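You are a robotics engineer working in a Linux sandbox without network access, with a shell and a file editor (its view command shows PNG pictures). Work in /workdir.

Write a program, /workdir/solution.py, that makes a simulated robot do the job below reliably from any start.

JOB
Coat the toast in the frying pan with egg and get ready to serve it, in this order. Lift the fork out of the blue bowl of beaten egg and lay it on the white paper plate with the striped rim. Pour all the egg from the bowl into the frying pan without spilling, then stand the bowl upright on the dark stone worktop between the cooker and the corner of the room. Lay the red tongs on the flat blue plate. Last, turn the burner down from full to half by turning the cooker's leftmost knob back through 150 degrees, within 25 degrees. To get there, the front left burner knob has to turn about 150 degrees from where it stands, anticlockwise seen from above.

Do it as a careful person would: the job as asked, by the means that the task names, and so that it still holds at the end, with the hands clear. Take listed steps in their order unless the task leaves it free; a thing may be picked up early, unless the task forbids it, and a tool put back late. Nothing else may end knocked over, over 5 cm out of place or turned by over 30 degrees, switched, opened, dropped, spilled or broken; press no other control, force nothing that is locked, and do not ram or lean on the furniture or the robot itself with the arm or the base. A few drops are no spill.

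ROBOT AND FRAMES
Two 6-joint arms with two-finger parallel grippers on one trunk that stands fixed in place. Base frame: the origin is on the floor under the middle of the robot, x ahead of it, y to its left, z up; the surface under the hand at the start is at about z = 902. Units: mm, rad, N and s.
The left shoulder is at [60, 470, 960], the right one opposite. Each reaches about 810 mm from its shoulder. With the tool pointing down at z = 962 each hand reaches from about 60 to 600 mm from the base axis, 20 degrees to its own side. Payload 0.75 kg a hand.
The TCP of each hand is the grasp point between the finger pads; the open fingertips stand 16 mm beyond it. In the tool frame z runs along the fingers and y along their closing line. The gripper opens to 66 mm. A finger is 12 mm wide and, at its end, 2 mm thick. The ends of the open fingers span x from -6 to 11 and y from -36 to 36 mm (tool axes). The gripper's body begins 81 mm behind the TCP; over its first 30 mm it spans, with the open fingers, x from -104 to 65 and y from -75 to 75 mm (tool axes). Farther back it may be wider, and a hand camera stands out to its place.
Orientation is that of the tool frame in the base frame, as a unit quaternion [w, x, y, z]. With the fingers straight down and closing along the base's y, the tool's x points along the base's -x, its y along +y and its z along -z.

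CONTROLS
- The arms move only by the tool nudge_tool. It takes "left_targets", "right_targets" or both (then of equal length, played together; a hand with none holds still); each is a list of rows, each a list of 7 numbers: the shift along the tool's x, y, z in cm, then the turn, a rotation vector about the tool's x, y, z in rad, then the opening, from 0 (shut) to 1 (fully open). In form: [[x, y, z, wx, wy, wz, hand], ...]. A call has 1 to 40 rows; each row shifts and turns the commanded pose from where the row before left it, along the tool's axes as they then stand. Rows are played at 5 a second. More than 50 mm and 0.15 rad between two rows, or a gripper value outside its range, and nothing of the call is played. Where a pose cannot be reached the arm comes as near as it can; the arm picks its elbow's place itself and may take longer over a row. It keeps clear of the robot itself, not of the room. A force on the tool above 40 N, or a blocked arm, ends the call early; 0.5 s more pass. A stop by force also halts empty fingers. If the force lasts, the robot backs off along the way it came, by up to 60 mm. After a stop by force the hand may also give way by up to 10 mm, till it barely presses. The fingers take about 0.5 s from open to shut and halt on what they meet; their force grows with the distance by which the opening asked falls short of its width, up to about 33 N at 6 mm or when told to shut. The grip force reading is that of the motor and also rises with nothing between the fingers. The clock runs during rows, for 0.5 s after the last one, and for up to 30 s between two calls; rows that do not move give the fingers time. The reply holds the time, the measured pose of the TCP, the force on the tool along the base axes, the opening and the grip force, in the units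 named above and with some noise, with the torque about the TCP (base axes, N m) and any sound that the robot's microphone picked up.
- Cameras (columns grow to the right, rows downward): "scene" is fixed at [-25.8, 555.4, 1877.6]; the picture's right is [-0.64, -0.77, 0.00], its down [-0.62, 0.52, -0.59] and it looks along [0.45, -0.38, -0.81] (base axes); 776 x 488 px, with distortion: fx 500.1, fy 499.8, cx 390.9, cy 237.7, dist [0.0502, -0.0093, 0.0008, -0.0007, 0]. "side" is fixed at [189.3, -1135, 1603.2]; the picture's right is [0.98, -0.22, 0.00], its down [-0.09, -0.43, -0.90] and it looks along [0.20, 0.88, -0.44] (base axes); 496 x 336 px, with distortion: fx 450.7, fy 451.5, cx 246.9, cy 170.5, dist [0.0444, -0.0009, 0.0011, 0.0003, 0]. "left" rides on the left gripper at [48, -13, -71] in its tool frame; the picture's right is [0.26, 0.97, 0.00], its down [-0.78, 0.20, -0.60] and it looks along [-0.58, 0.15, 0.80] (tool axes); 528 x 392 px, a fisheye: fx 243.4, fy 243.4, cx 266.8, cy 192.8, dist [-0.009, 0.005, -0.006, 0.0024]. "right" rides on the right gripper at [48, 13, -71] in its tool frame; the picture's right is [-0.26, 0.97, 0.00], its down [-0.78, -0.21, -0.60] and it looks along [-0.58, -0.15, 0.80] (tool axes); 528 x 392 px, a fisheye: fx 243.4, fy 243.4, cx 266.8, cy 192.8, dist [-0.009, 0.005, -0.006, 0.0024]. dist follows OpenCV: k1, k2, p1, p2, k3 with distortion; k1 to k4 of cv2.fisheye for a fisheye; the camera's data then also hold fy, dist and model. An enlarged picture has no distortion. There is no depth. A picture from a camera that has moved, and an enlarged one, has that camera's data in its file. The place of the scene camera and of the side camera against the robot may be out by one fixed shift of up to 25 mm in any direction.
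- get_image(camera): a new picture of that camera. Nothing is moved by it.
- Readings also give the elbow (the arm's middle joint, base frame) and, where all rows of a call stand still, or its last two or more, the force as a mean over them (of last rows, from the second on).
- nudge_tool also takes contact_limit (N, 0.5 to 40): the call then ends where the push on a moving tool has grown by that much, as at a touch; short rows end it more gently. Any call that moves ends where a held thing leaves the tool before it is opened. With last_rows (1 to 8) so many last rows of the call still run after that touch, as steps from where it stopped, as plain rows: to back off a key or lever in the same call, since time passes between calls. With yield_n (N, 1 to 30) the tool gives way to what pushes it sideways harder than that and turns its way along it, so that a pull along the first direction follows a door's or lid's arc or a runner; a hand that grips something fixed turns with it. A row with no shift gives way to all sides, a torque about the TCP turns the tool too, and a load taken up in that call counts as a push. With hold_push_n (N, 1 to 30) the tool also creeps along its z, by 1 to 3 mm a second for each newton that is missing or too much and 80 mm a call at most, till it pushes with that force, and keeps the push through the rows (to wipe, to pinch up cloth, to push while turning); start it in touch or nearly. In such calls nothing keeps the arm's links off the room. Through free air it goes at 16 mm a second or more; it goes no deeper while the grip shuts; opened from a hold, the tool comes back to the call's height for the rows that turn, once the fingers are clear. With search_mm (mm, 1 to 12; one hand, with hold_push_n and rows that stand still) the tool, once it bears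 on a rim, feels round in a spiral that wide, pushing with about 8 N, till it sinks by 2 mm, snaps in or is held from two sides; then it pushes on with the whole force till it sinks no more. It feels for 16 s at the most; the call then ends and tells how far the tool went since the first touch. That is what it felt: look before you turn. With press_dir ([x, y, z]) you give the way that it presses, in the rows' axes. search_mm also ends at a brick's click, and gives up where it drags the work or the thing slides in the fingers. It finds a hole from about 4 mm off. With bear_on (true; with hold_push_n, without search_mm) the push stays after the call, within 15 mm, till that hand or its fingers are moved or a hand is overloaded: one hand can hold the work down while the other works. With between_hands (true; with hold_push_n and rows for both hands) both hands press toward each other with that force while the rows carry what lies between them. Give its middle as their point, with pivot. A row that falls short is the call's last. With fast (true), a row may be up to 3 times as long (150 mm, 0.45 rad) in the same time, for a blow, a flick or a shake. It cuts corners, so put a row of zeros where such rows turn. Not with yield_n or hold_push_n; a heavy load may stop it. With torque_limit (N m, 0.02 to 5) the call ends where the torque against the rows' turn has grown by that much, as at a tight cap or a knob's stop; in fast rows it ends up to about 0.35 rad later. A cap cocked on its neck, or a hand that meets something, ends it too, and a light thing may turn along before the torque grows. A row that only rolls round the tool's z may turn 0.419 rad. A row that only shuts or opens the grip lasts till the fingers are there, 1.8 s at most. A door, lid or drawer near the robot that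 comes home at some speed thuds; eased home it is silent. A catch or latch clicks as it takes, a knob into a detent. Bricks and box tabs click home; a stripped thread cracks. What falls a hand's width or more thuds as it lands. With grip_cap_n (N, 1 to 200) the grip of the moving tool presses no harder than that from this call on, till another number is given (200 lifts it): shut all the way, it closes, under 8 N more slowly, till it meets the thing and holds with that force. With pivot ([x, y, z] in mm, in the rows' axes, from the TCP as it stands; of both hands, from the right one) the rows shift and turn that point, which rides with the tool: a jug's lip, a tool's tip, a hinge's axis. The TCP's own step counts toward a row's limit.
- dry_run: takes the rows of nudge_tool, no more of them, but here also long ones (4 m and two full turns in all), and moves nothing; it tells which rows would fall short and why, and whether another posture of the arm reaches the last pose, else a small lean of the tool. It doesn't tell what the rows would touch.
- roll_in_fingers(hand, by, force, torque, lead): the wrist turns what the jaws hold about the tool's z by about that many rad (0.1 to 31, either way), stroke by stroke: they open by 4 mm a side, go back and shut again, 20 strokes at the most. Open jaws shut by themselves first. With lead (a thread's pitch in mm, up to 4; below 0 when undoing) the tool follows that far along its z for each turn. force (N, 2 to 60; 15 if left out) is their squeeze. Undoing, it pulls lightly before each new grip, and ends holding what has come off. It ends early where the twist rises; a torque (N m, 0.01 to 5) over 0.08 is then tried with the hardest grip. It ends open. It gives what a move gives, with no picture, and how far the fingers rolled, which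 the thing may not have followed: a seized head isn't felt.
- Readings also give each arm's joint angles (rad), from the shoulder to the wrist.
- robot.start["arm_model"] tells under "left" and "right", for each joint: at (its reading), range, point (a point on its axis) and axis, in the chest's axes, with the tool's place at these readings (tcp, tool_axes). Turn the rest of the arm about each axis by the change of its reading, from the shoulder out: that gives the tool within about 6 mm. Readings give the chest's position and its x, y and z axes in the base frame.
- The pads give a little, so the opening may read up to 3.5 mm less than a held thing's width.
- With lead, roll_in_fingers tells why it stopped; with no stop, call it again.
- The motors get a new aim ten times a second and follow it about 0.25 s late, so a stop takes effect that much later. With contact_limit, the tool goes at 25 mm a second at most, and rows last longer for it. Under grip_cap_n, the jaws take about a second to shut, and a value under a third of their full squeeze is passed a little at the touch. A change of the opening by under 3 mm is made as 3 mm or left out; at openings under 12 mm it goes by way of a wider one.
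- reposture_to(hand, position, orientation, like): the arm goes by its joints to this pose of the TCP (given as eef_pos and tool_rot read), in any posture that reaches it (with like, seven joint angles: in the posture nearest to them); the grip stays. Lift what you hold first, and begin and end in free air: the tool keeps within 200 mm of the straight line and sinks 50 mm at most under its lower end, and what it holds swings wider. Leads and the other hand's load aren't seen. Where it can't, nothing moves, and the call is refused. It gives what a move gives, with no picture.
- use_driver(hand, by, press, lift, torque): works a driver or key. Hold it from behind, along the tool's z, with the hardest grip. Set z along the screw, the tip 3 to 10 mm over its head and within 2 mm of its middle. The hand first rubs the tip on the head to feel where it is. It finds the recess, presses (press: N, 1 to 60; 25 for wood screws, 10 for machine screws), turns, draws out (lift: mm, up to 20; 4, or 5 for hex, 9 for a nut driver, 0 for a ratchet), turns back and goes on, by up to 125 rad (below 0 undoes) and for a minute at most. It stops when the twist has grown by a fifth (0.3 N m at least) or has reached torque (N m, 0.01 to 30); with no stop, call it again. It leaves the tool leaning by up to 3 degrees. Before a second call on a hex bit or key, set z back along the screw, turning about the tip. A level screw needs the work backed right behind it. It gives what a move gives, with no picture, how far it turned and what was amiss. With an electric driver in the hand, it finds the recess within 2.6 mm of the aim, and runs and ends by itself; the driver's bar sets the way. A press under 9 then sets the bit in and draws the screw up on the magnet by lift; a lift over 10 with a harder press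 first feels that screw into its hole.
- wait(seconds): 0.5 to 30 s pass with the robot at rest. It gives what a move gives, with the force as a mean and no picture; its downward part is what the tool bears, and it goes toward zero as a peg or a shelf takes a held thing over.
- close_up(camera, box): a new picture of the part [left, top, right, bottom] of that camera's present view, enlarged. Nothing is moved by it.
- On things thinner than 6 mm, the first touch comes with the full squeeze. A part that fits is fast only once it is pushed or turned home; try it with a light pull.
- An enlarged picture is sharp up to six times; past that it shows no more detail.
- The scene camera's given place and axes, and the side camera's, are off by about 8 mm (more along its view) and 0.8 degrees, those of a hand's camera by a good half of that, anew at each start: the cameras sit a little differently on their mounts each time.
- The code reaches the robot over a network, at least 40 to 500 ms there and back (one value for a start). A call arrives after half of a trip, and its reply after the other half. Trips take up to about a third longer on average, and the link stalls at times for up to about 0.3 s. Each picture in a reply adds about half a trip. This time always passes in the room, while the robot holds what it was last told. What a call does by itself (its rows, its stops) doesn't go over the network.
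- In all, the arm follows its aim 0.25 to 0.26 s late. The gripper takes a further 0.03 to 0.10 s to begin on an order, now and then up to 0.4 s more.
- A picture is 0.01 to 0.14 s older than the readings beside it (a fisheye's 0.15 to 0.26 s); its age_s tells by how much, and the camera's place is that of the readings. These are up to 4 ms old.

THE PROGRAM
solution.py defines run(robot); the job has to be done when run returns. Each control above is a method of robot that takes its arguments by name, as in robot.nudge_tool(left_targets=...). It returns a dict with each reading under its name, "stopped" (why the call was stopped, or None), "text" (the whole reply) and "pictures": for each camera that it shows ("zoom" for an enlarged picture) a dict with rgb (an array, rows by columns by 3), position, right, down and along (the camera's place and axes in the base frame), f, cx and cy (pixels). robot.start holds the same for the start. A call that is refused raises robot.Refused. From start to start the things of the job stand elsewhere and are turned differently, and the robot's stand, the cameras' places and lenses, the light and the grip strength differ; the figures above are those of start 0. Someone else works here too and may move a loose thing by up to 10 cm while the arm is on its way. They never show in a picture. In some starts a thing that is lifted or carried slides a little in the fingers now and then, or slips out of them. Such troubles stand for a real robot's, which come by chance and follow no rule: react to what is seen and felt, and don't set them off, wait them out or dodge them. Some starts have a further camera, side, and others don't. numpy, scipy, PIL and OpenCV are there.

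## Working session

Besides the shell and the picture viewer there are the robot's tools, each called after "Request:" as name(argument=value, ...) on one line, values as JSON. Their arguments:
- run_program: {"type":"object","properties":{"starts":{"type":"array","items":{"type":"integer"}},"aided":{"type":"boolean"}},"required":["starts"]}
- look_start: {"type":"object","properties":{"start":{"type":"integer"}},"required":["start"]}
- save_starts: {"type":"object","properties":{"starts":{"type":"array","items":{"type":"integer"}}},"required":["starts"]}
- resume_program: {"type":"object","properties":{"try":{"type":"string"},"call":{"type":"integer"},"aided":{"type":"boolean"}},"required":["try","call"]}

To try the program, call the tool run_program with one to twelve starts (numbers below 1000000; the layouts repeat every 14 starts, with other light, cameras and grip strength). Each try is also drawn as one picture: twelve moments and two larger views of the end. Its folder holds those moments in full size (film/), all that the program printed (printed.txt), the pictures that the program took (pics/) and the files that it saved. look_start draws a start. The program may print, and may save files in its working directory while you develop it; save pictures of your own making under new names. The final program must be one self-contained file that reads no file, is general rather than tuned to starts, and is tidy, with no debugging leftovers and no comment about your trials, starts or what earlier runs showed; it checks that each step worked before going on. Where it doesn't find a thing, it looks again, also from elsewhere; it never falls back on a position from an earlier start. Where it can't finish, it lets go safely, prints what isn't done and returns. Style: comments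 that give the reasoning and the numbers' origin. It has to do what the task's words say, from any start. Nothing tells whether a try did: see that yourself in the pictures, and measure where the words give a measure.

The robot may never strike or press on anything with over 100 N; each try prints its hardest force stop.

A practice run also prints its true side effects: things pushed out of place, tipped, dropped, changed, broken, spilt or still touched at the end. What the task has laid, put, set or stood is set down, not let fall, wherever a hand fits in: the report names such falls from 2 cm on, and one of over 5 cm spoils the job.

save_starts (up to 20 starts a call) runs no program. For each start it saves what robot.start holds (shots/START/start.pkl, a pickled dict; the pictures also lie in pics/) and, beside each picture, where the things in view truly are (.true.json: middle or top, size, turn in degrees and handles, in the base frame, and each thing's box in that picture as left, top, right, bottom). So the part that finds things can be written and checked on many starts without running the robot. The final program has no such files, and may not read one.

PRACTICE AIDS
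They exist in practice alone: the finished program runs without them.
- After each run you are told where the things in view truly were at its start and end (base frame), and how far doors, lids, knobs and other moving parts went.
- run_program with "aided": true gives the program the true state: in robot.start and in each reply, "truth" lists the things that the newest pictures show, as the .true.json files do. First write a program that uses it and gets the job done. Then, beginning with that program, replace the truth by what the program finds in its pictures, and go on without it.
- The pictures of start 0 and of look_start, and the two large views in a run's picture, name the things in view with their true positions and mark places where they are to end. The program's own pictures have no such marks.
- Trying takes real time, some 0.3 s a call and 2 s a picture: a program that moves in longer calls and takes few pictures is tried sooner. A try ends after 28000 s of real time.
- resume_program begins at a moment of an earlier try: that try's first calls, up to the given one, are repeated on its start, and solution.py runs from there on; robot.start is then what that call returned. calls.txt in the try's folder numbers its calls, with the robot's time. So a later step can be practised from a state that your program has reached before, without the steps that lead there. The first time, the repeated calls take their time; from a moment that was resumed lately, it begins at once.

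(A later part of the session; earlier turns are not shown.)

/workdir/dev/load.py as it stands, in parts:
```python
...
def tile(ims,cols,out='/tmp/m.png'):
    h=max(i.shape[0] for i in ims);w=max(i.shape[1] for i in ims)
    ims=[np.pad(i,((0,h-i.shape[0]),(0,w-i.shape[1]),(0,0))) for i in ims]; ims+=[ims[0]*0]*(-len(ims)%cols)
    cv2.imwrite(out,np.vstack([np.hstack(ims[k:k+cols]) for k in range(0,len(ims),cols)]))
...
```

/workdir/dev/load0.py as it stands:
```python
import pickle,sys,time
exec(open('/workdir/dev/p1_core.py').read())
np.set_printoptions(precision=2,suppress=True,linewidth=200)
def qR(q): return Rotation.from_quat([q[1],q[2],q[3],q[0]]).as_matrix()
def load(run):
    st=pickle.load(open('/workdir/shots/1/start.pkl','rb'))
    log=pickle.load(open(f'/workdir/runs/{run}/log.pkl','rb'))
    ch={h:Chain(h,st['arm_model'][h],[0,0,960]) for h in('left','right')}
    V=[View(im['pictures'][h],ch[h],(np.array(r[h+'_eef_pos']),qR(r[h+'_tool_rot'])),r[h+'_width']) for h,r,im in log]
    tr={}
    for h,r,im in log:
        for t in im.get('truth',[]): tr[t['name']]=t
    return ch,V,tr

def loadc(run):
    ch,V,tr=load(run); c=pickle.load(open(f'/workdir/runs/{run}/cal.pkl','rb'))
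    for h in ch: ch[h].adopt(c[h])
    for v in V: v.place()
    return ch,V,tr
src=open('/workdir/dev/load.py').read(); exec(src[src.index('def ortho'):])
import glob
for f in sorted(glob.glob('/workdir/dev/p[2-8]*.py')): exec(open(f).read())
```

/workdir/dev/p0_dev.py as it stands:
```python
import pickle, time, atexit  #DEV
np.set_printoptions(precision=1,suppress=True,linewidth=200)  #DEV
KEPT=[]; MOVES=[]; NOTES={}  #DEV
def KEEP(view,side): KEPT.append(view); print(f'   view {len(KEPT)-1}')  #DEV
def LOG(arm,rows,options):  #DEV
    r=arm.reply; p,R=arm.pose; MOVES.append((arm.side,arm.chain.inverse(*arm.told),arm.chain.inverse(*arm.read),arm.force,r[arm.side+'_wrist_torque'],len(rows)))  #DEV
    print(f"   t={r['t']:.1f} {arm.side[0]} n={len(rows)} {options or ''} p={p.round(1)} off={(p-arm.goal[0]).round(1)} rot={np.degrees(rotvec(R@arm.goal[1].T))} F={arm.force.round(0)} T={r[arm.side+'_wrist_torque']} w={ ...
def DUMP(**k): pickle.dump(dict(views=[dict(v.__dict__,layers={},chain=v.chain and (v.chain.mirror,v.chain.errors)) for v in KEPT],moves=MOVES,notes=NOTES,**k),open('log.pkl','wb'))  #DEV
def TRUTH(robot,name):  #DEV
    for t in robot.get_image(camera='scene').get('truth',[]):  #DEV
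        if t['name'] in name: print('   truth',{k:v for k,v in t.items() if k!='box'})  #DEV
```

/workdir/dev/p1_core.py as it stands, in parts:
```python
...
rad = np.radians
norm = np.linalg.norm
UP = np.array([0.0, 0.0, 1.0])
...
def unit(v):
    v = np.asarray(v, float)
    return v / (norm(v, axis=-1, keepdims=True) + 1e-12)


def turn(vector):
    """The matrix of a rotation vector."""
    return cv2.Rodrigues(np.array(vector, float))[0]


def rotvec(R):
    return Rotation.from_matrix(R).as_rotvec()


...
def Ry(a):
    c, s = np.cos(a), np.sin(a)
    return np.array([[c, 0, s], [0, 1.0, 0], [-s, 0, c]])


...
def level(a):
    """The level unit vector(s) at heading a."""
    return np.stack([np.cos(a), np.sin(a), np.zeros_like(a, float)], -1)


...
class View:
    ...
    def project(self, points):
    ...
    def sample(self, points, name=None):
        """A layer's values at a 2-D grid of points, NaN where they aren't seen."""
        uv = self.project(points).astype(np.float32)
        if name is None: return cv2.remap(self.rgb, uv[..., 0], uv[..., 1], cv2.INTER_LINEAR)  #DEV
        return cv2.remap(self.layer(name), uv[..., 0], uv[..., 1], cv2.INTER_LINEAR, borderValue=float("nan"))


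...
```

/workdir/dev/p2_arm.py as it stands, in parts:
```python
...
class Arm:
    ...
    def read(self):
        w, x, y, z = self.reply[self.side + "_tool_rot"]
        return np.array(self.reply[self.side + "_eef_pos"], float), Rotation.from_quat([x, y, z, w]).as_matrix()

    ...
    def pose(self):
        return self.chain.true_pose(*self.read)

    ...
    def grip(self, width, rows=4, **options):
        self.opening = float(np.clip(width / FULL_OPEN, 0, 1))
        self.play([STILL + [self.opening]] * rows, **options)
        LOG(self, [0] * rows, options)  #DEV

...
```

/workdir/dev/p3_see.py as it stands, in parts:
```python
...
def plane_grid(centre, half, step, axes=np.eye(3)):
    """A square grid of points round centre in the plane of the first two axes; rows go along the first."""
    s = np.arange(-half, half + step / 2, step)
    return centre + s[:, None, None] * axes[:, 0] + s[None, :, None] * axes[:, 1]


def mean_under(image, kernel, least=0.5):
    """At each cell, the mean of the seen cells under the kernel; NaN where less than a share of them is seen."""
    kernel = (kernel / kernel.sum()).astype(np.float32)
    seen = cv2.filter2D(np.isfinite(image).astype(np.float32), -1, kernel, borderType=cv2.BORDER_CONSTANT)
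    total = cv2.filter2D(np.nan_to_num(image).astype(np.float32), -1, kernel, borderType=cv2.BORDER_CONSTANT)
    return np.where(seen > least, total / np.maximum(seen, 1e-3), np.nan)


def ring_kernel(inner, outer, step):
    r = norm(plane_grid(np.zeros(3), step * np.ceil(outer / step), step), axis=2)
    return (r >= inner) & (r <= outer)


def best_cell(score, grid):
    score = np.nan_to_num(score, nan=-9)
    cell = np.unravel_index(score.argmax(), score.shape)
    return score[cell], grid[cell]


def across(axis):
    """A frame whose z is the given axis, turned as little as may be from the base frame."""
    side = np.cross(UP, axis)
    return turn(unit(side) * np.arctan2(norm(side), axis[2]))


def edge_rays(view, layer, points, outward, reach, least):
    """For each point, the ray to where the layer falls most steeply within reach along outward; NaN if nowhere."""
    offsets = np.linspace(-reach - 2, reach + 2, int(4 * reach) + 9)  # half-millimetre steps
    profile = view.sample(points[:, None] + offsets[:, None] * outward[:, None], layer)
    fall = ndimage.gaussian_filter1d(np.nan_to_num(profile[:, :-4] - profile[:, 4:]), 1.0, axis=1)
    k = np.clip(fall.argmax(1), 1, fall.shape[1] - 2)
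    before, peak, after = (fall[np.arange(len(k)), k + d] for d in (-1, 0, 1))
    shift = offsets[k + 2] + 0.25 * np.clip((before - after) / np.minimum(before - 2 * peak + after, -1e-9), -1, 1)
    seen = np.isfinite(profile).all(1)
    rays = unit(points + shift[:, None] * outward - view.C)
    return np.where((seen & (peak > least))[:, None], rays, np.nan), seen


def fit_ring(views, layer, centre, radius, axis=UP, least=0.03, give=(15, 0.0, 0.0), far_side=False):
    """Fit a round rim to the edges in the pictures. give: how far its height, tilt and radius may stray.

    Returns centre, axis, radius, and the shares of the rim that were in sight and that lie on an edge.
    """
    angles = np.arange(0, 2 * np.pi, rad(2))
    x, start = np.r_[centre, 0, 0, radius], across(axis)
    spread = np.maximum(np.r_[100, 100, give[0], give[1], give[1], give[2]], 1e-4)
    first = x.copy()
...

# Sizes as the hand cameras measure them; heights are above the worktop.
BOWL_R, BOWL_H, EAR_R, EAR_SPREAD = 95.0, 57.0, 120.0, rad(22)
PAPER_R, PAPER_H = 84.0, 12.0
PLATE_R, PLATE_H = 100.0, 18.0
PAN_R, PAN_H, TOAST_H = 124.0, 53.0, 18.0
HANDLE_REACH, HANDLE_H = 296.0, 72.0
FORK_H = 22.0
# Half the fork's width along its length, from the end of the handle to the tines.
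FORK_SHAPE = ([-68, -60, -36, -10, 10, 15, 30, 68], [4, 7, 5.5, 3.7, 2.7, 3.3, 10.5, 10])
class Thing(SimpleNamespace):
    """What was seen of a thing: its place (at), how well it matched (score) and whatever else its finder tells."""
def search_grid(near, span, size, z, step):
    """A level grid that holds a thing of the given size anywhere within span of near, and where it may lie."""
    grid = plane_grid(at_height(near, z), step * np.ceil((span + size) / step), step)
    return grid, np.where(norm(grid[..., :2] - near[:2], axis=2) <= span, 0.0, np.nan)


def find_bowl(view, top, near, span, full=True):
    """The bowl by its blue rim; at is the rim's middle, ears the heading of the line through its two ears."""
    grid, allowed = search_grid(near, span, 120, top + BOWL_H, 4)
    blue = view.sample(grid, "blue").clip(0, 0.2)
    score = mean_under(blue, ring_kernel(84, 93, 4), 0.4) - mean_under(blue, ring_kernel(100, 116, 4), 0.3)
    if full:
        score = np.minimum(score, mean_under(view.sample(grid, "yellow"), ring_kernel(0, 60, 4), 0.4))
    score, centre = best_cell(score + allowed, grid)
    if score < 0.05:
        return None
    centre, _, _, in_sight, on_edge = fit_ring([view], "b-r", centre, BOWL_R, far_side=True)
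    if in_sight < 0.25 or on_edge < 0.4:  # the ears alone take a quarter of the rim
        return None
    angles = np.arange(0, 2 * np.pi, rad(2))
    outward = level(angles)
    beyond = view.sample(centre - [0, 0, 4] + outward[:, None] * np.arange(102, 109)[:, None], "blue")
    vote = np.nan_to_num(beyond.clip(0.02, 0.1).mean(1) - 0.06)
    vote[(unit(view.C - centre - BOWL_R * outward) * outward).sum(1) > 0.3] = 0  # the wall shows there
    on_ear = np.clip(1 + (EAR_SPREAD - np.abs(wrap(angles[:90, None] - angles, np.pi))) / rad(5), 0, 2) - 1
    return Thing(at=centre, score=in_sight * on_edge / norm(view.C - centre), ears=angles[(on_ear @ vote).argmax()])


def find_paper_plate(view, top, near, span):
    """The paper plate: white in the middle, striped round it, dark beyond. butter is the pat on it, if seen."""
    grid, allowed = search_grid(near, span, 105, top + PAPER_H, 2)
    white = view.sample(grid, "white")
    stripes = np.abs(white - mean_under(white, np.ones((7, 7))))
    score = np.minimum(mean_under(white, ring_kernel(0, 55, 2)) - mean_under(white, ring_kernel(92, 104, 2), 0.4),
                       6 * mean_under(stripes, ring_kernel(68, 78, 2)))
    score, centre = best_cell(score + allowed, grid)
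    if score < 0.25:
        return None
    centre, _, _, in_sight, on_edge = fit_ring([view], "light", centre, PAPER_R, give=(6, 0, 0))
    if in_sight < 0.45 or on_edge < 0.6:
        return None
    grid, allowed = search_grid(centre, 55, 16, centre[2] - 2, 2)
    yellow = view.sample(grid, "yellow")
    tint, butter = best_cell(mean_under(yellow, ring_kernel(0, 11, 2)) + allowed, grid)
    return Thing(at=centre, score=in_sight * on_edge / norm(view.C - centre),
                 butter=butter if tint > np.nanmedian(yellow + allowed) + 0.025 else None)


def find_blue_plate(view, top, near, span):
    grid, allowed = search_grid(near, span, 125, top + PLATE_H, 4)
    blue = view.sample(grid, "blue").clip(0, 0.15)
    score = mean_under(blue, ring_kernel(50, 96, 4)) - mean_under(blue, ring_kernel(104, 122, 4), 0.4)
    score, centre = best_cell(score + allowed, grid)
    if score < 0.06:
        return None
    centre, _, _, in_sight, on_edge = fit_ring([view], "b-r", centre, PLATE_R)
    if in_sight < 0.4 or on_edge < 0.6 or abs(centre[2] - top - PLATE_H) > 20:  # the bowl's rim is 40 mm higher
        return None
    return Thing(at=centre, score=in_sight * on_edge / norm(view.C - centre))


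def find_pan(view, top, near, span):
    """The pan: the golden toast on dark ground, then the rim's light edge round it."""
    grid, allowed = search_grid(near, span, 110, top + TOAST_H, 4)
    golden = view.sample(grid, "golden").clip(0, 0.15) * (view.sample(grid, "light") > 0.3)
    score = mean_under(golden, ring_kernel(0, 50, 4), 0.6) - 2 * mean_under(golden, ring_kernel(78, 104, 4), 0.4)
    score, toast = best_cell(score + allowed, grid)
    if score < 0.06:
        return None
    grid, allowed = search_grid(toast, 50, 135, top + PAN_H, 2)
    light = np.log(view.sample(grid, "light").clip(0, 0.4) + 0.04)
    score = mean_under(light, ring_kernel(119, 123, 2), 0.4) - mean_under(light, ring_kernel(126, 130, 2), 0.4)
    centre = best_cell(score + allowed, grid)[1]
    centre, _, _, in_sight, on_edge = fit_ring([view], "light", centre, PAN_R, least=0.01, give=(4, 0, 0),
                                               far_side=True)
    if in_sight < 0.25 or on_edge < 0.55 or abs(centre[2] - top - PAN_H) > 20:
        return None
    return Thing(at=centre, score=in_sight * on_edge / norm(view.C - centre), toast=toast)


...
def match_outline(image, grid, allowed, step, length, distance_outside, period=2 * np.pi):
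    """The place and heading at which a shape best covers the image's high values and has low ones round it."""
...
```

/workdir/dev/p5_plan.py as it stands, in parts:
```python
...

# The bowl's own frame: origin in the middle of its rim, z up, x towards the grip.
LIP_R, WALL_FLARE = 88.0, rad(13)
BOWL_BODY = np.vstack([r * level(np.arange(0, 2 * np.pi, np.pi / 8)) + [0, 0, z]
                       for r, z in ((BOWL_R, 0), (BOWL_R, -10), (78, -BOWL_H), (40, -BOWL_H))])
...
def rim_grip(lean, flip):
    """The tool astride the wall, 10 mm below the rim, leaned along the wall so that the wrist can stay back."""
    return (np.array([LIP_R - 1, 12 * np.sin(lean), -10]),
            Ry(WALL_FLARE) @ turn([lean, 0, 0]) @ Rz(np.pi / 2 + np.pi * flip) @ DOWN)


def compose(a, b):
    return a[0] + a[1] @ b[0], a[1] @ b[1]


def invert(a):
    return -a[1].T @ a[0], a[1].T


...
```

View /tmp/m.png

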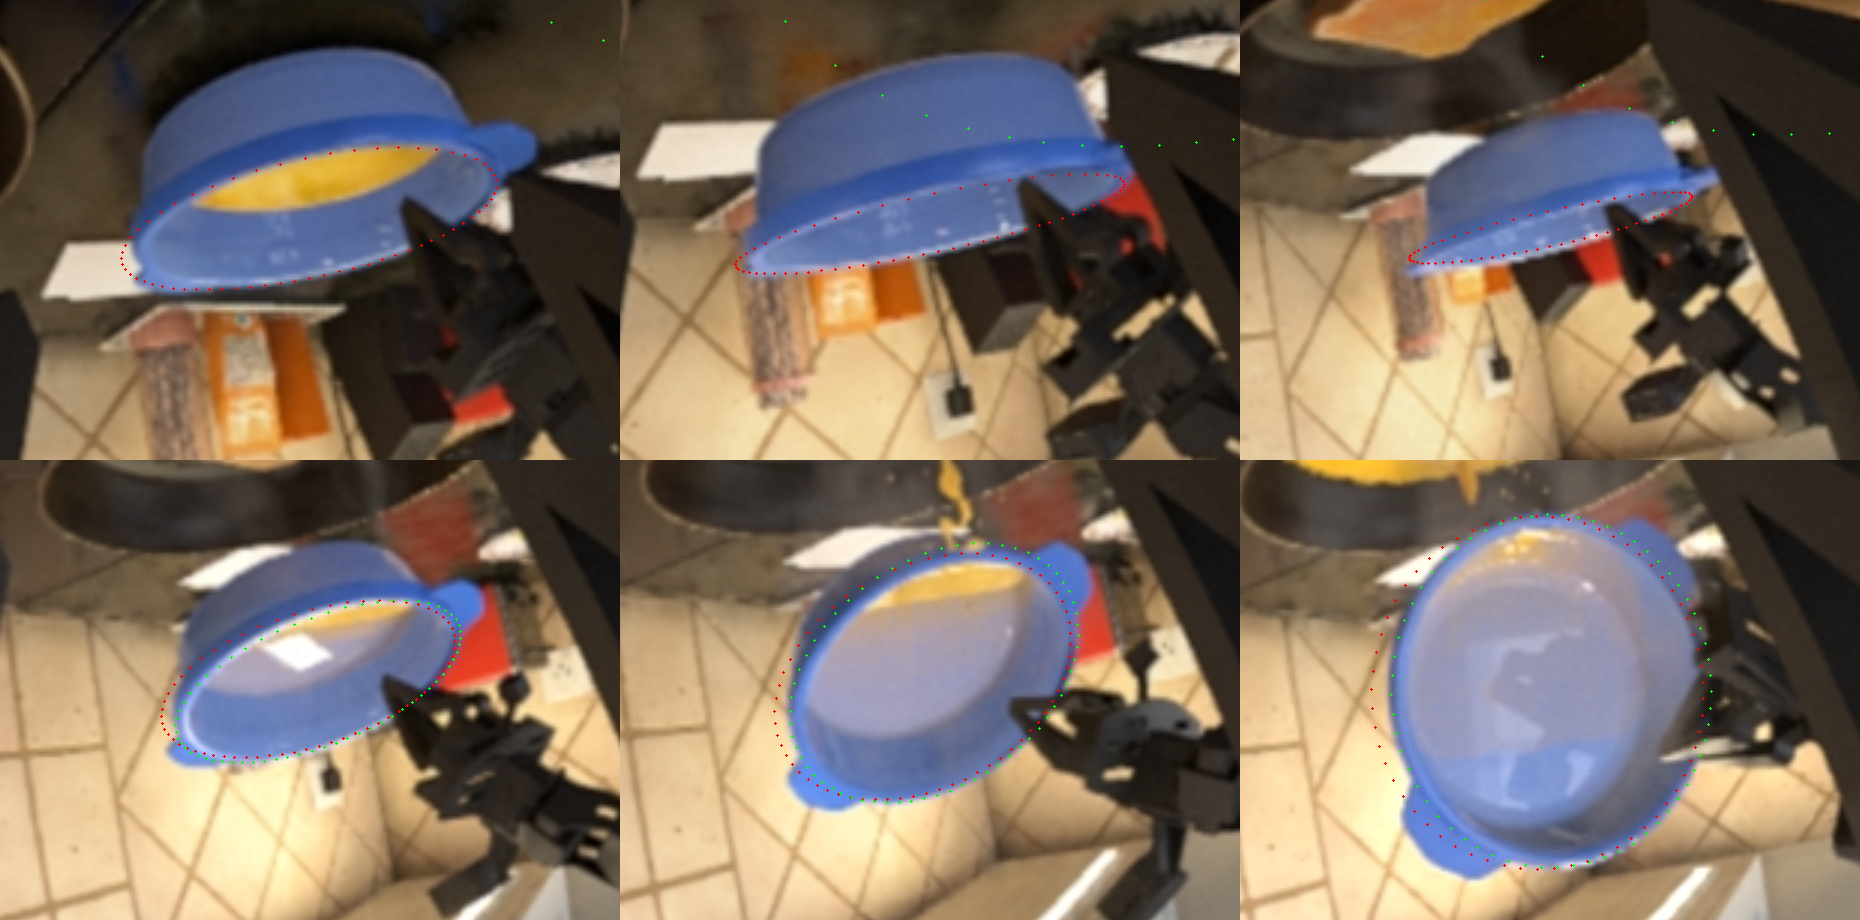

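```bash
cd /workdir; cp -r dev /tmp/dev_backup_0940; python3 - <<'E'
s=open('dev/p3_see.py').read()
a=s.index('def across(axis):'); b=s.index('def edge_rays(')
s=s[:a]+s[b:]
a=s.index('def fit_ring('); b=s.index('# Sizes as the hand cameras')
s=s[:a]+'''def fit_ring(view, layer, centre, radius, least=0.03, give=15.0, far_side=False):
    """Fit a level round rim to the edges in a picture; its height may stray by about give.

    Returns its centre, the share of the rim that is in sight, and the share of that which lies on an edge.
    """
    outward, first = level(np.arange(0, 2 * np.pi, rad(2))), centre

    def miss(c):
        return norm(view.C + rays * ((c[2] - view.C[2]) / rays[:, 2:]) - c, axis=1) - radius

    for reach in (14, 8, 4, 3):
        points = centre + radius * outward
        rays, seen = edge_rays(view, layer, points, outward, reach, least)
        if far_side:  # on the near side the wall shows below the rim and makes the outline
            seen &= (unit(view.C - points) * outward).sum(1) < 0.1
        rays = rays[seen & np.isfinite(rays[:, 0])]
        if len(rays) < 20:
            return centre, seen.mean(), 0.0
        centre = least_squares(lambda c: np.r_[np.arcsinh(miss(c) / (reach / 6)), (c - first) / [100, 100, give]],
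                               centre, loss="cauchy").x
    return centre, seen.mean(), (np.abs(miss(centre)) < 1.5).sum() / seen.sum()


'''+s[b:]
s=s.replace('''centre, _, _, in_sight, on_edge = fit_ring([view], "b-r", centre, BOWL_R, far_side=True)''','''centre, in_sight, on_edge = fit_ring(view, "b-r", centre, BOWL_R, far_side=True)''')
s=s.replace('''centre, _, _, in_sight, on_edge = fit_ring([view], "b-r", centre, PLATE_R)''','''centre, in_sight, on_edge = fit_ring(view, "b-r", centre, PLATE_R)''')
s=s.replace('''centre, _, _, in_sight, on_edge = fit_ring([view], "light", centre, PAN_R, least=0.01, give=(4, 0, 0),
                                               far_side=True)''','''centre, in_sight, on_edge = fit_ring(view, "light", centre, PAN_R, least=0.01, give=4, far_side=True)''')
a=s.index('def find_paper_plate('); b=s.index('def find_blue_plate(')
s=s[:a]+'''def find_paper_plate(view, top, near, span):
    """The paper plate: white in the middle, striped round it, dark beyond."""
    grid, allowed = search_grid(near, span, 105, top + PAPER_H, 2)
    white = view.sample(grid, "white")
    stripes = np.abs(white - mean_under(white, np.ones((7, 7))))
    score = mean_under(white, ring_kernel(0, 55, 2), 0.25) - mean_under(white, ring_kernel(92, 104, 2), 0.25)
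    score = np.minimum(score, 6 * mean_under(stripes, ring_kernel(68, 78, 2), 0.25))
    score, centre = best_cell(score + allowed, grid)
    if score < 0.25:
        return None
    centre, in_sight, on_edge = fit_ring(view, "light", centre, PAPER_R, give=6)
    if in_sight < 0.25 or on_edge < 0.6:
        return None
    return Thing(at=centre, score=in_sight * on_edge / norm(view.C - centre))


'''+s[b:]
s=s.replace('''FORK_H = 22.0
''','''FORK_H, TONGS_H = 22.0, 15.0
''')
s+='''

def find_tongs(view, top, near, span, z=TONGS_H):
    """The tongs as a red V, z above the worktop; at is the middle of its axis, yaw the heading of its tips."""
    grid, allowed = search_grid(near, span, 160, top + z, 2)
    red = (view.sample(grid, "red") / 0.25).clip(0, 1)

    def outside(u, v):  # the legs spread by 0.107 mm a mm, and are bare steel from 36 to 81
        leg = np.abs(np.abs(v) - 20 - 0.107 * u) - 3
        return np.where((np.abs(u) > 150) | (np.abs(u - 58) < 17), 99, np.maximum.reduce(
            [leg, np.abs(u) - 136, 22 - np.abs(u - 58)]))

    score, centre, yaw = match_outline(red, grid, allowed, 2, 150, outside)
    return Thing(at=centre, score=score, yaw=yaw) if score > 0.35 else None


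def egg_share(view, pose, radius):
    """The share of yellow on what is seen of a disc at this pose; NaN if too little of it is seen."""
    grid = plane_grid(np.zeros(3), radius, 2.0)
    yellow = view.sample(pose[0] + grid @ pose[1].T, "yellow")[norm(grid, axis=2) < radius]
    seen = np.isfinite(yellow)
    return (yellow[seen] > 0.15).mean() if seen.mean() > 0.2 else np.nan


# The bowl's own frame: origin in the middle of its rim, z up, x towards the grip.
BOWL_BODY = np.vstack([r * level(np.arange(0, 2 * np.pi, np.pi / 24)) + [0, 0, z]
                       for r, z in ((91, 0), (BOWL_R, -10), (78, -BOWL_H))])


def fit_held_bowl(view, pose):
    """The lifted bowl's pose by its blue outline, starting from the pose it should have; None if it isn't there."""
    x, spread = np.zeros(5), np.array([8, 8, 8, 0.2, 0.2])

    def moved(x):
        return pose[0] + x[:3], pose[1] @ turn([x[3], x[4], 0])

    def miss(x):
        p, R = moved(x)
        to_point = p + outline @ R.T - view.C
        return ((to_point - rays * norm(to_point, axis=1)[:, None]) * outward).sum(1)

    for reach in (24, 14, 8, 4):
        p, R = moved(x)
        points = p + BOWL_BODY @ R.T
        sight = unit(points - view.C)
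        hull = cv2.convexHull(view.project(points).astype(np.float32), returnPoints=False).ravel()
        outward = unit(np.cross(sight[hull], sight[np.roll(hull, 1)] - sight[np.roll(hull, -1)]))
        outward *= np.sign((outward * (sight[hull] - sight.mean(0))).sum(1))[:, None]
        rays = edge_rays(view, "b-r", points[hull], outward, reach, 0.03)[0]
        good = np.isfinite(rays[:, 0])
        if good.sum() < 20:
            return None
        outline, rays, outward = BOWL_BODY[hull[good]], rays[good], outward[good]
        x = least_squares(lambda x: np.r_[np.arcsinh(miss(x) / (reach / 4)), x / spread], x, x_scale=spread,
                          loss="cauchy").x
    fit_held_bowl.debug=(miss(x),len(hull))  #DEV
    return moved(x) if (np.abs(miss(x)) < 2.5).sum() > 0.45 * len(hull) else None  # ears and hand take the rest


# The knob's own frame: origin where its axis meets the sloping panel, x up the slope, z out of the panel.
# The marks round it, measured in close-ups: the lamp, the dot of the burner's sign, "HI", "2" and "5".
PANEL = Ry(rad(-25))
MARKS = np.array([[-37.6, -42.1, 1], [38.9, 21.3, 0], [26.8, -22.7, 0], [-17.4, 29.4, 0], [-33.7, -6.7, 0]])
LAMP_H, BAR_H = -39.0, 30.0  # the lamp above the worktop; the top of the knob's bar above the panel


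def find_lamp(view, top, near, span):
    """The cooker's red lamp, 10 mm wide, which glows between the two left knobs while a burner is on."""
    grid, allowed = search_grid(near, span, 20, top + LAMP_H, 2)
    glow = view.sample(grid, "red").clip(0, 0.06) / 0.06 * view.sample(grid, "light").clip(0, 0.6) / 0.6
    round_it = cv2.dilate(np.nan_to_num(glow), ring_kernel(11, 16, 2).astype(np.uint8))
    score, centre = best_cell(mean_under(glow, ring_kernel(0, 4.5, 2)) - round_it + allowed, grid)
    return Thing(at=centre, score=score) if score > 0.45 else None


def find_knob(view, near):
    """The leftmost knob by the marks round it: its frame (at, axes) and the angle of its white pointer."""
    x, spread = np.zeros(6), np.array([30, 30, 15, 0.02, 0.02, 0.1])

    def miss(x):
        to_mark = near + x[:3] + MARKS @ (turn(x[3:]) @ PANEL).T - view.C
        return to_mark - rays * norm(to_mark, axis=1)[:, None]

    for reach in (7, 4, 3):
        at, axes, rays = near + x[:3], turn(x[3:]) @ PANEL, []
        for mark in MARKS:
            grid = plane_grid(at + axes @ mark, reach + 8, 0.25, axes)
            white = view.sample(grid, "white")
            white = np.nan_to_num(white, nan=np.nanmin(np.r_[white.ravel(), 1]))
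            blob = ndimage.gaussian_filter(white, 10) - ndimage.gaussian_filter(white, 20)
            rays.append(unit(best_cell(blob[32:-32, 32:-32], grid[32:-32, 32:-32])[1] - view.C))
        x = least_squares(lambda x: np.r_[miss(x).ravel() / (reach / 8), x / spread], x, x_scale=spread,
                          loss="cauchy").x
    find_knob.debug=(miss(x)@axes,x)  #DEV
    if (norm(miss(x), axis=1) < 1.0).sum() < 4:
        return None
    at, axes = near + x[:3], turn(x[3:]) @ PANEL
    angles = np.arange(0, 2 * np.pi, rad(1))
    line = level(angles)[:, None] * np.arange(10, 18.0)[:, None] + BAR_H * UP  # the pointer runs from 8 to 19 mm
    left, middle, right = (view.sample(at + (line + s * level(angles + np.pi / 2)[:, None]) @ axes.T, "white")
                           for s in (3, 0, -3))
    stroke = np.nan_to_num(middle - np.maximum(left, right))
    stroke = ndimage.gaussian_filter1d(np.median(stroke, axis=1), 3, mode="wrap")
    if stroke.max() < 0.1:
        return None
    return Thing(at=at, axes=axes, pointer=angles[stroke.argmax()], score=stroke.max())
'''
open('dev/p3_see.py','w').write(s)
s=open('dev/p5_plan.py').read()
a=s.index("# The bowl's own frame"); b=s.index('TILTS =')
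s=s[:a]+'LIP_R, WALL_FLARE = 88.0, rad(13)\n'+s[b:]
open('dev/p5_plan.py','w').write(s)
E
cat > /tmp/c.py <<'E'
exec(open('/workdir/dev/load.py').read())
V,d=load('009_start3'); W,e=load('010_start3')
G=rim_grip(rad(-30),1)
ims=[]
for r,l in [(V[5],V[4]),(V[8],V[7]),(W[2],W[1]),(W[3],W[4]),(W[7],W[8]),(W[13],W[14])]:
    b=compose(l.tool,invert(G))
    for pert in ((0,0),(12,-8),(-18,-12)):
        g=compose(compose((G[0]+[0,0,pert[1]],turn([rad(pert[0]),0,0])),(-G[0],np.eye(3))),G)
        f=fit_held_bowl(r,compose(l.tool,invert(g)))
        print(pert,f and (b[1].T@(f[0]-b[0]),np.degrees(b[1].T@f[1][:,2])[:2]),(abs(fit_held_bowl.debug[0])<2.5).sum(),fit_held_bowl.debug[1])
    print('egg',egg_share(l,compose(b,(np.array([0,0,-45.]),np.eye(3))),65))
    f=fit_held_bowl(r,b) or b
    u=r.project(b[0]); s=3
    im=cv2.resize(r.rgb[...,::-1],None,fx=s,fy=s)
    for p in (r.project(f[0]+BOWL_BODY@f[1].T)+0.5)*s: cv2.circle(im,tuple(np.clip(p,-999,9999).astype(int).tolist()),1,(0,255,0),-1)
    x,y=(u*s).astype(int); ims.append(im[max(0,y-230):y+230,max(0,x-310):x+310])
tile(ims,3)
V,d=load('008_start3')
for i in (16,17,18): print(find_paper_plate(V[i],917,np.array([537,539,0.]),150))
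for i in range(19,30):
    t=time.time(); print(i,find_tongs(V[i],917,np.array([450,-250,0.]),200),find_blue_plate(V[i],917,np.array([520,-250,0.]),300),time.time()-t)
for i in range(11): print(i,find_lamp(V[i],917,np.array([300,50,0.]),200))
E
python3 /tmp/c.py; cat > /tmp/d.py <<'E'
exec(open('/workdir/dev/load0.py').read())
for run in ('004_start1','004_start3','004_start14'):
    ch,V,tr=loadc(run)
    t=tr['front left burner knob']; c=np.array(t['pivot']); print(run,c)
    for i in range(28):
        l=find_lamp(V[i],915,np.array([300,50,0.]),200)
        if l:
            k=find_knob(V[i],l.at-PANEL@MARKS[0])
            print(i,l.at-PANEL@MARKS[0]-c,round(l.score,2),k and (k.at-c,np.degrees(rotvec(k.axes@PANEL.T)),np.degrees(k.pointer),k.score),norm(find_knob.debug[0],axis=1))
    for i in range(28,38):
        t=find_tongs(V[i],915,np.array([450,-250,0.]),200)
        print(i,t and (t.at-tr['tongs']['centre'],np.degrees(t.yaw).round(),round(t.score,2)))
E
python3 /tmp/d.py
```

```text
(0, 0) (array([ 5.,  1., -0.]), array([-0.3,  0.9])) 37 52
(12, -8) (array([4.5, 1.4, 0.3]), array([-0.3,  0.8])) 37 52
(-18, -12) (array([ 5. ,  0.8, -0.1]), array([-0.4,  0.9])) 36 52
egg 0.9574616457461645
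(0, 0) (array([4.8, 2.1, 0.4]), array([0.7, 0.6])) 37 52
(12, -8) (array([4.7, 2.3, 0.5]), array([0.7, 0.6])) 38 53
(-18, -12) None 11 52
egg 0.9556650246305419
(0, 0) (array([12.8, -2.4,  1.1]), array([1.5, 2.7])) 35 52
(12, -8) (array([11.5, -1. ,  1.4]), array([1.7, 2.7])) 35 52
(-18, -12) None 15 52
egg 0.9888888888888889
(0, 0) (array([2.6, 7.6, 6.6]), array([3.4, 2. ])) 42 52
(12, -8) (array([2.3, 8.1, 6.9]), array([3.7, 2.1])) 41 52
(-18, -12) (array([2.5, 7.7, 6.7]), array([3.5, 2.1])) 41 52
egg 0.5567715458276333
(0, 0) (array([4.6, 7.3, 8.4]), array([3.3, 3. ])) 38 52
(12, -8) (array([4.3, 7.5, 9.1]), array([3.6, 2.9])) 39 52
(-18, -12) (array([ 6.9,  0.9, 23. ]), array([14.2, -1.1])) 26 52
egg 0.0
(0, 0) (array([ 7.7,  2.8, 11.8]), array([4.7, 0.3])) 31 50
(12, -8) (array([ 7.7,  2.8, 12. ]), array([4.9, 0.5])) 31 50
(-18, -12) (array([ 7.6,  2.3, 12.7]), array([5.3, 0.1])) 33 51
egg 0.0
Thing(at=array([536.7, 540.3, 928.6]), score=np.float64(0.0015824271884136468))
Thing(at=array([536.3, 540. , 927.6]), score=np.float64(0.001931033106346999))
Thing(at=array([536.9, 540. , 928.1]), score=np.float64(0.0035592920927939595))
19 None None 0.6411895751953125
20 None Thing(at=array([ 602.3, -321.7,  939.5]), score=np.float64(0.0012999198019338501)) 0.6313872337341309
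21 None None 0.6188077926635742
22 None None 0.5983302593231201
23 Thing(at=array([ 450., -274.,  932.]), score=np.float64(0.4665677845478058), yaw=np.float64(4.729842272904634)) Thing(at=array([ 604.4, -324.3,  941.6]), score=np.float64(0.0021282904962223593)) 0.6124851703643799
24 Thing(at=array([ 450., -280.,  932.]), score=np.float64(0.5440576076507568), yaw=np.float64(4.712388980384691)) Thing(at=array([ 603.8, -327.3,  940.6]), score=np.float64(0.002200015548511669)) 0.6269850730895996
25 Thing(at=array([ 450., -282.,  932.]), score=np.float64(0.44829025864601135), yaw=np.float64(4.712388980384691)) Thing(at=array([ 605.9, -327.8,  936.1]), score=np.float64(0.002214044703879857)) 0.5980055332183838
26 None Thing(at=array([ 606.2, -328. ,  935.5]), score=np.float64(0.0025441491563890743)) 0.6231825351715088
27 None None 0.5677347183227539
28 None Thing(at=array([ 606.3, -328.6,  935.9]), score=np.float64(0.0014270428316430185)) 0.6152780055999756
29 None Thing(at=array([ 600.7, -327.7,  942.6]), score=np.float64(0.0016156980356756673)) 0.6075634956359863
0 Thing(at=array([324.,  10., 878.]), score=np.float64(0.6568269729614258))
1 None
2 None
3 None
4 None
5 None
6 None
7 None
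8 None
9 None
10 None
004_start1 [305.  52. 891.]
23 [-0.5  -3.9  -0.02] 0.62 (array([ 0.42, -4.29, -0.15]), array([ 0.17,  0.14, -0.34]), np.float64(59.99999999999999), np.float32(0.2619411)) [0.31 0.26 0.25 0.24 0.27]
24 [-0.5  -3.9  -0.02] 0.64 (array([-0.1 , -4.2 ,  0.74]), array([-0.35, -0.1 , -0.79]), np.float64(59.00000000000001), np.float32(0.30181655)) [0.22 0.07 0.2  0.22 0.03]
25 [-0.5  -3.9  -0.02] 0.68 (array([-0.17, -4.88,  0.57]), array([ 0.1 , -0.34, -0.51]), np.float64(59.00000000000001), np.float32(0.27911332)) [0.19 0.08 0.17 0.3  0.02]
26 [ 1.5  -3.9  -0.02] 0.92 None [0.06 3.23 0.22 4.85 1.73]
28 None
29 (array([-15.,  -1.,   1.]), np.float64(270.0), np.float64(0.56))
30 (array([-15.,  -1.,   1.]), np.float64(270.0), np.float64(0.61))
31 (array([-15.,  -3.,   1.]), np.float64(270.0), np.float64(0.59))
32 (array([-15.,  -5.,   1.]), np.float64(270.0), np.float64(0.52))
33 (array([-15.,  -1.,   1.]), np.float64(271.0), np.float64(0.61))
34 (array([-15.,  -1.,   1.]), np.float64(271.0), np.float64(0.44))
35 None
36 None
37 None
004_start3 [355.  52. 891.]
17 [ 9.5  -1.9  -0.02] 0.55 None [0.08 0.09 2.72 2.16 1.17]
23 [ 7.5  -1.9  -0.02] 0.75 (array([ 7.65, -1.41,  0.73]), array([-0.22, -0.08,  0.36]), np.float64(59.00000000000001), np.float32(0.28234887)) [0.03 0.18 0.28 0.33 0.3 ]
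24 [ 9.5   0.1  -0.02] 0.67 (array([ 7.48, -1.19,  1.78]), array([-0.32, -0.39,  0.19]), np.float64(59.00000000000001), np.float32(0.3048553)) [0.34 0.3  0.14 0.29 0.27]
25 [ 7.5  -1.9  -0.02] 0.77 (array([ 7.83, -1.56,  1.1 ]), array([-0.12, -0.3 ,  0.29]), np.float64(59.00000000000001), np.float32(0.33201835)) [0.1  0.02 0.18 0.19 0.08]
26 [ 9.5  -1.9  -0.02] 0.57 None [0.13 3.72 3.63 0.1  0.24]
28 None
29 (array([-15.,  -1.,   1.]), np.float64(270.0), np.float64(0.36))
30 (array([-15.,  -3.,   1.]), np.float64(272.0), np.float64(0.39))
31 (array([-17.,  -3.,   1.]), np.float64(271.0), np.float64(0.55))
32 (array([-17.,  -5.,   1.]), np.float64(271.0), np.float64(0.44))
33 None
34 (array([-15.,  23.,   1.]), np.float64(270.0), np.float64(0.37))
35 None
36 None
37 None
004_start14 [355. 102. 891.]
0 [ 7.5  -1.9  -0.02] 0.51 None [0.12 0.05 0.04 4.06 2.26]
17 [ 7.5  -1.9  -0.02] 0.67 None [0.16 0.09 3.1  4.   0.94]
23 [ 5.5  -3.9  -0.02] 0.65 (array([ 5.62, -2.93, -1.03]), array([0.01, 0.17, 0.19]), np.float64(59.99999999999999), np.float32(0.34705168)) [0.01 0.02 0.22 0.5  0.35]
24 [ 5.5  -1.9  -0.02] 0.64 (array([ 5.75, -2.33, -0.8 ]), array([-0.22,  0.02, -0.01]), np.float64(59.00000000000001), np.float32(0.31591433)) [0.09 0.15 0.06 0.26 0.18]
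25 [ 5.5  -1.9  -0.02] 0.59 (array([ 6.42, -2.63, -1.08]), array([-0.18, -0.1 ,  0.05]), np.float64(58.00000000000001), np.float32(0.41053858)) [0.1  0.11 0.1  0.1  0.08]
26 [ 5.5  -1.9  -0.02] 0.76 (array([ 5.57, -2.61, -0.06]), array([ 0.81, -0.35,  1.12]), np.float64(59.99999999999999), np.float32(0.32099918)) [0.69 4.28 0.06 0.09 0.18]
28 None
29 (array([-17.,   1.,   1.]), np.float64(272.0), np.float64(0.43))
30 (array([-15.,   1.,   1.]), np.float64(270.0), np.float64(0.5))
31 (array([-15.,   1.,   1.]), np.float64(270.0), np.float64(0.38))
32 None
33 None
34 (array([-17.,   1.,   1.]), np.float64(270.0), np.float64(0.53))
35 None
36 None
37 None
```

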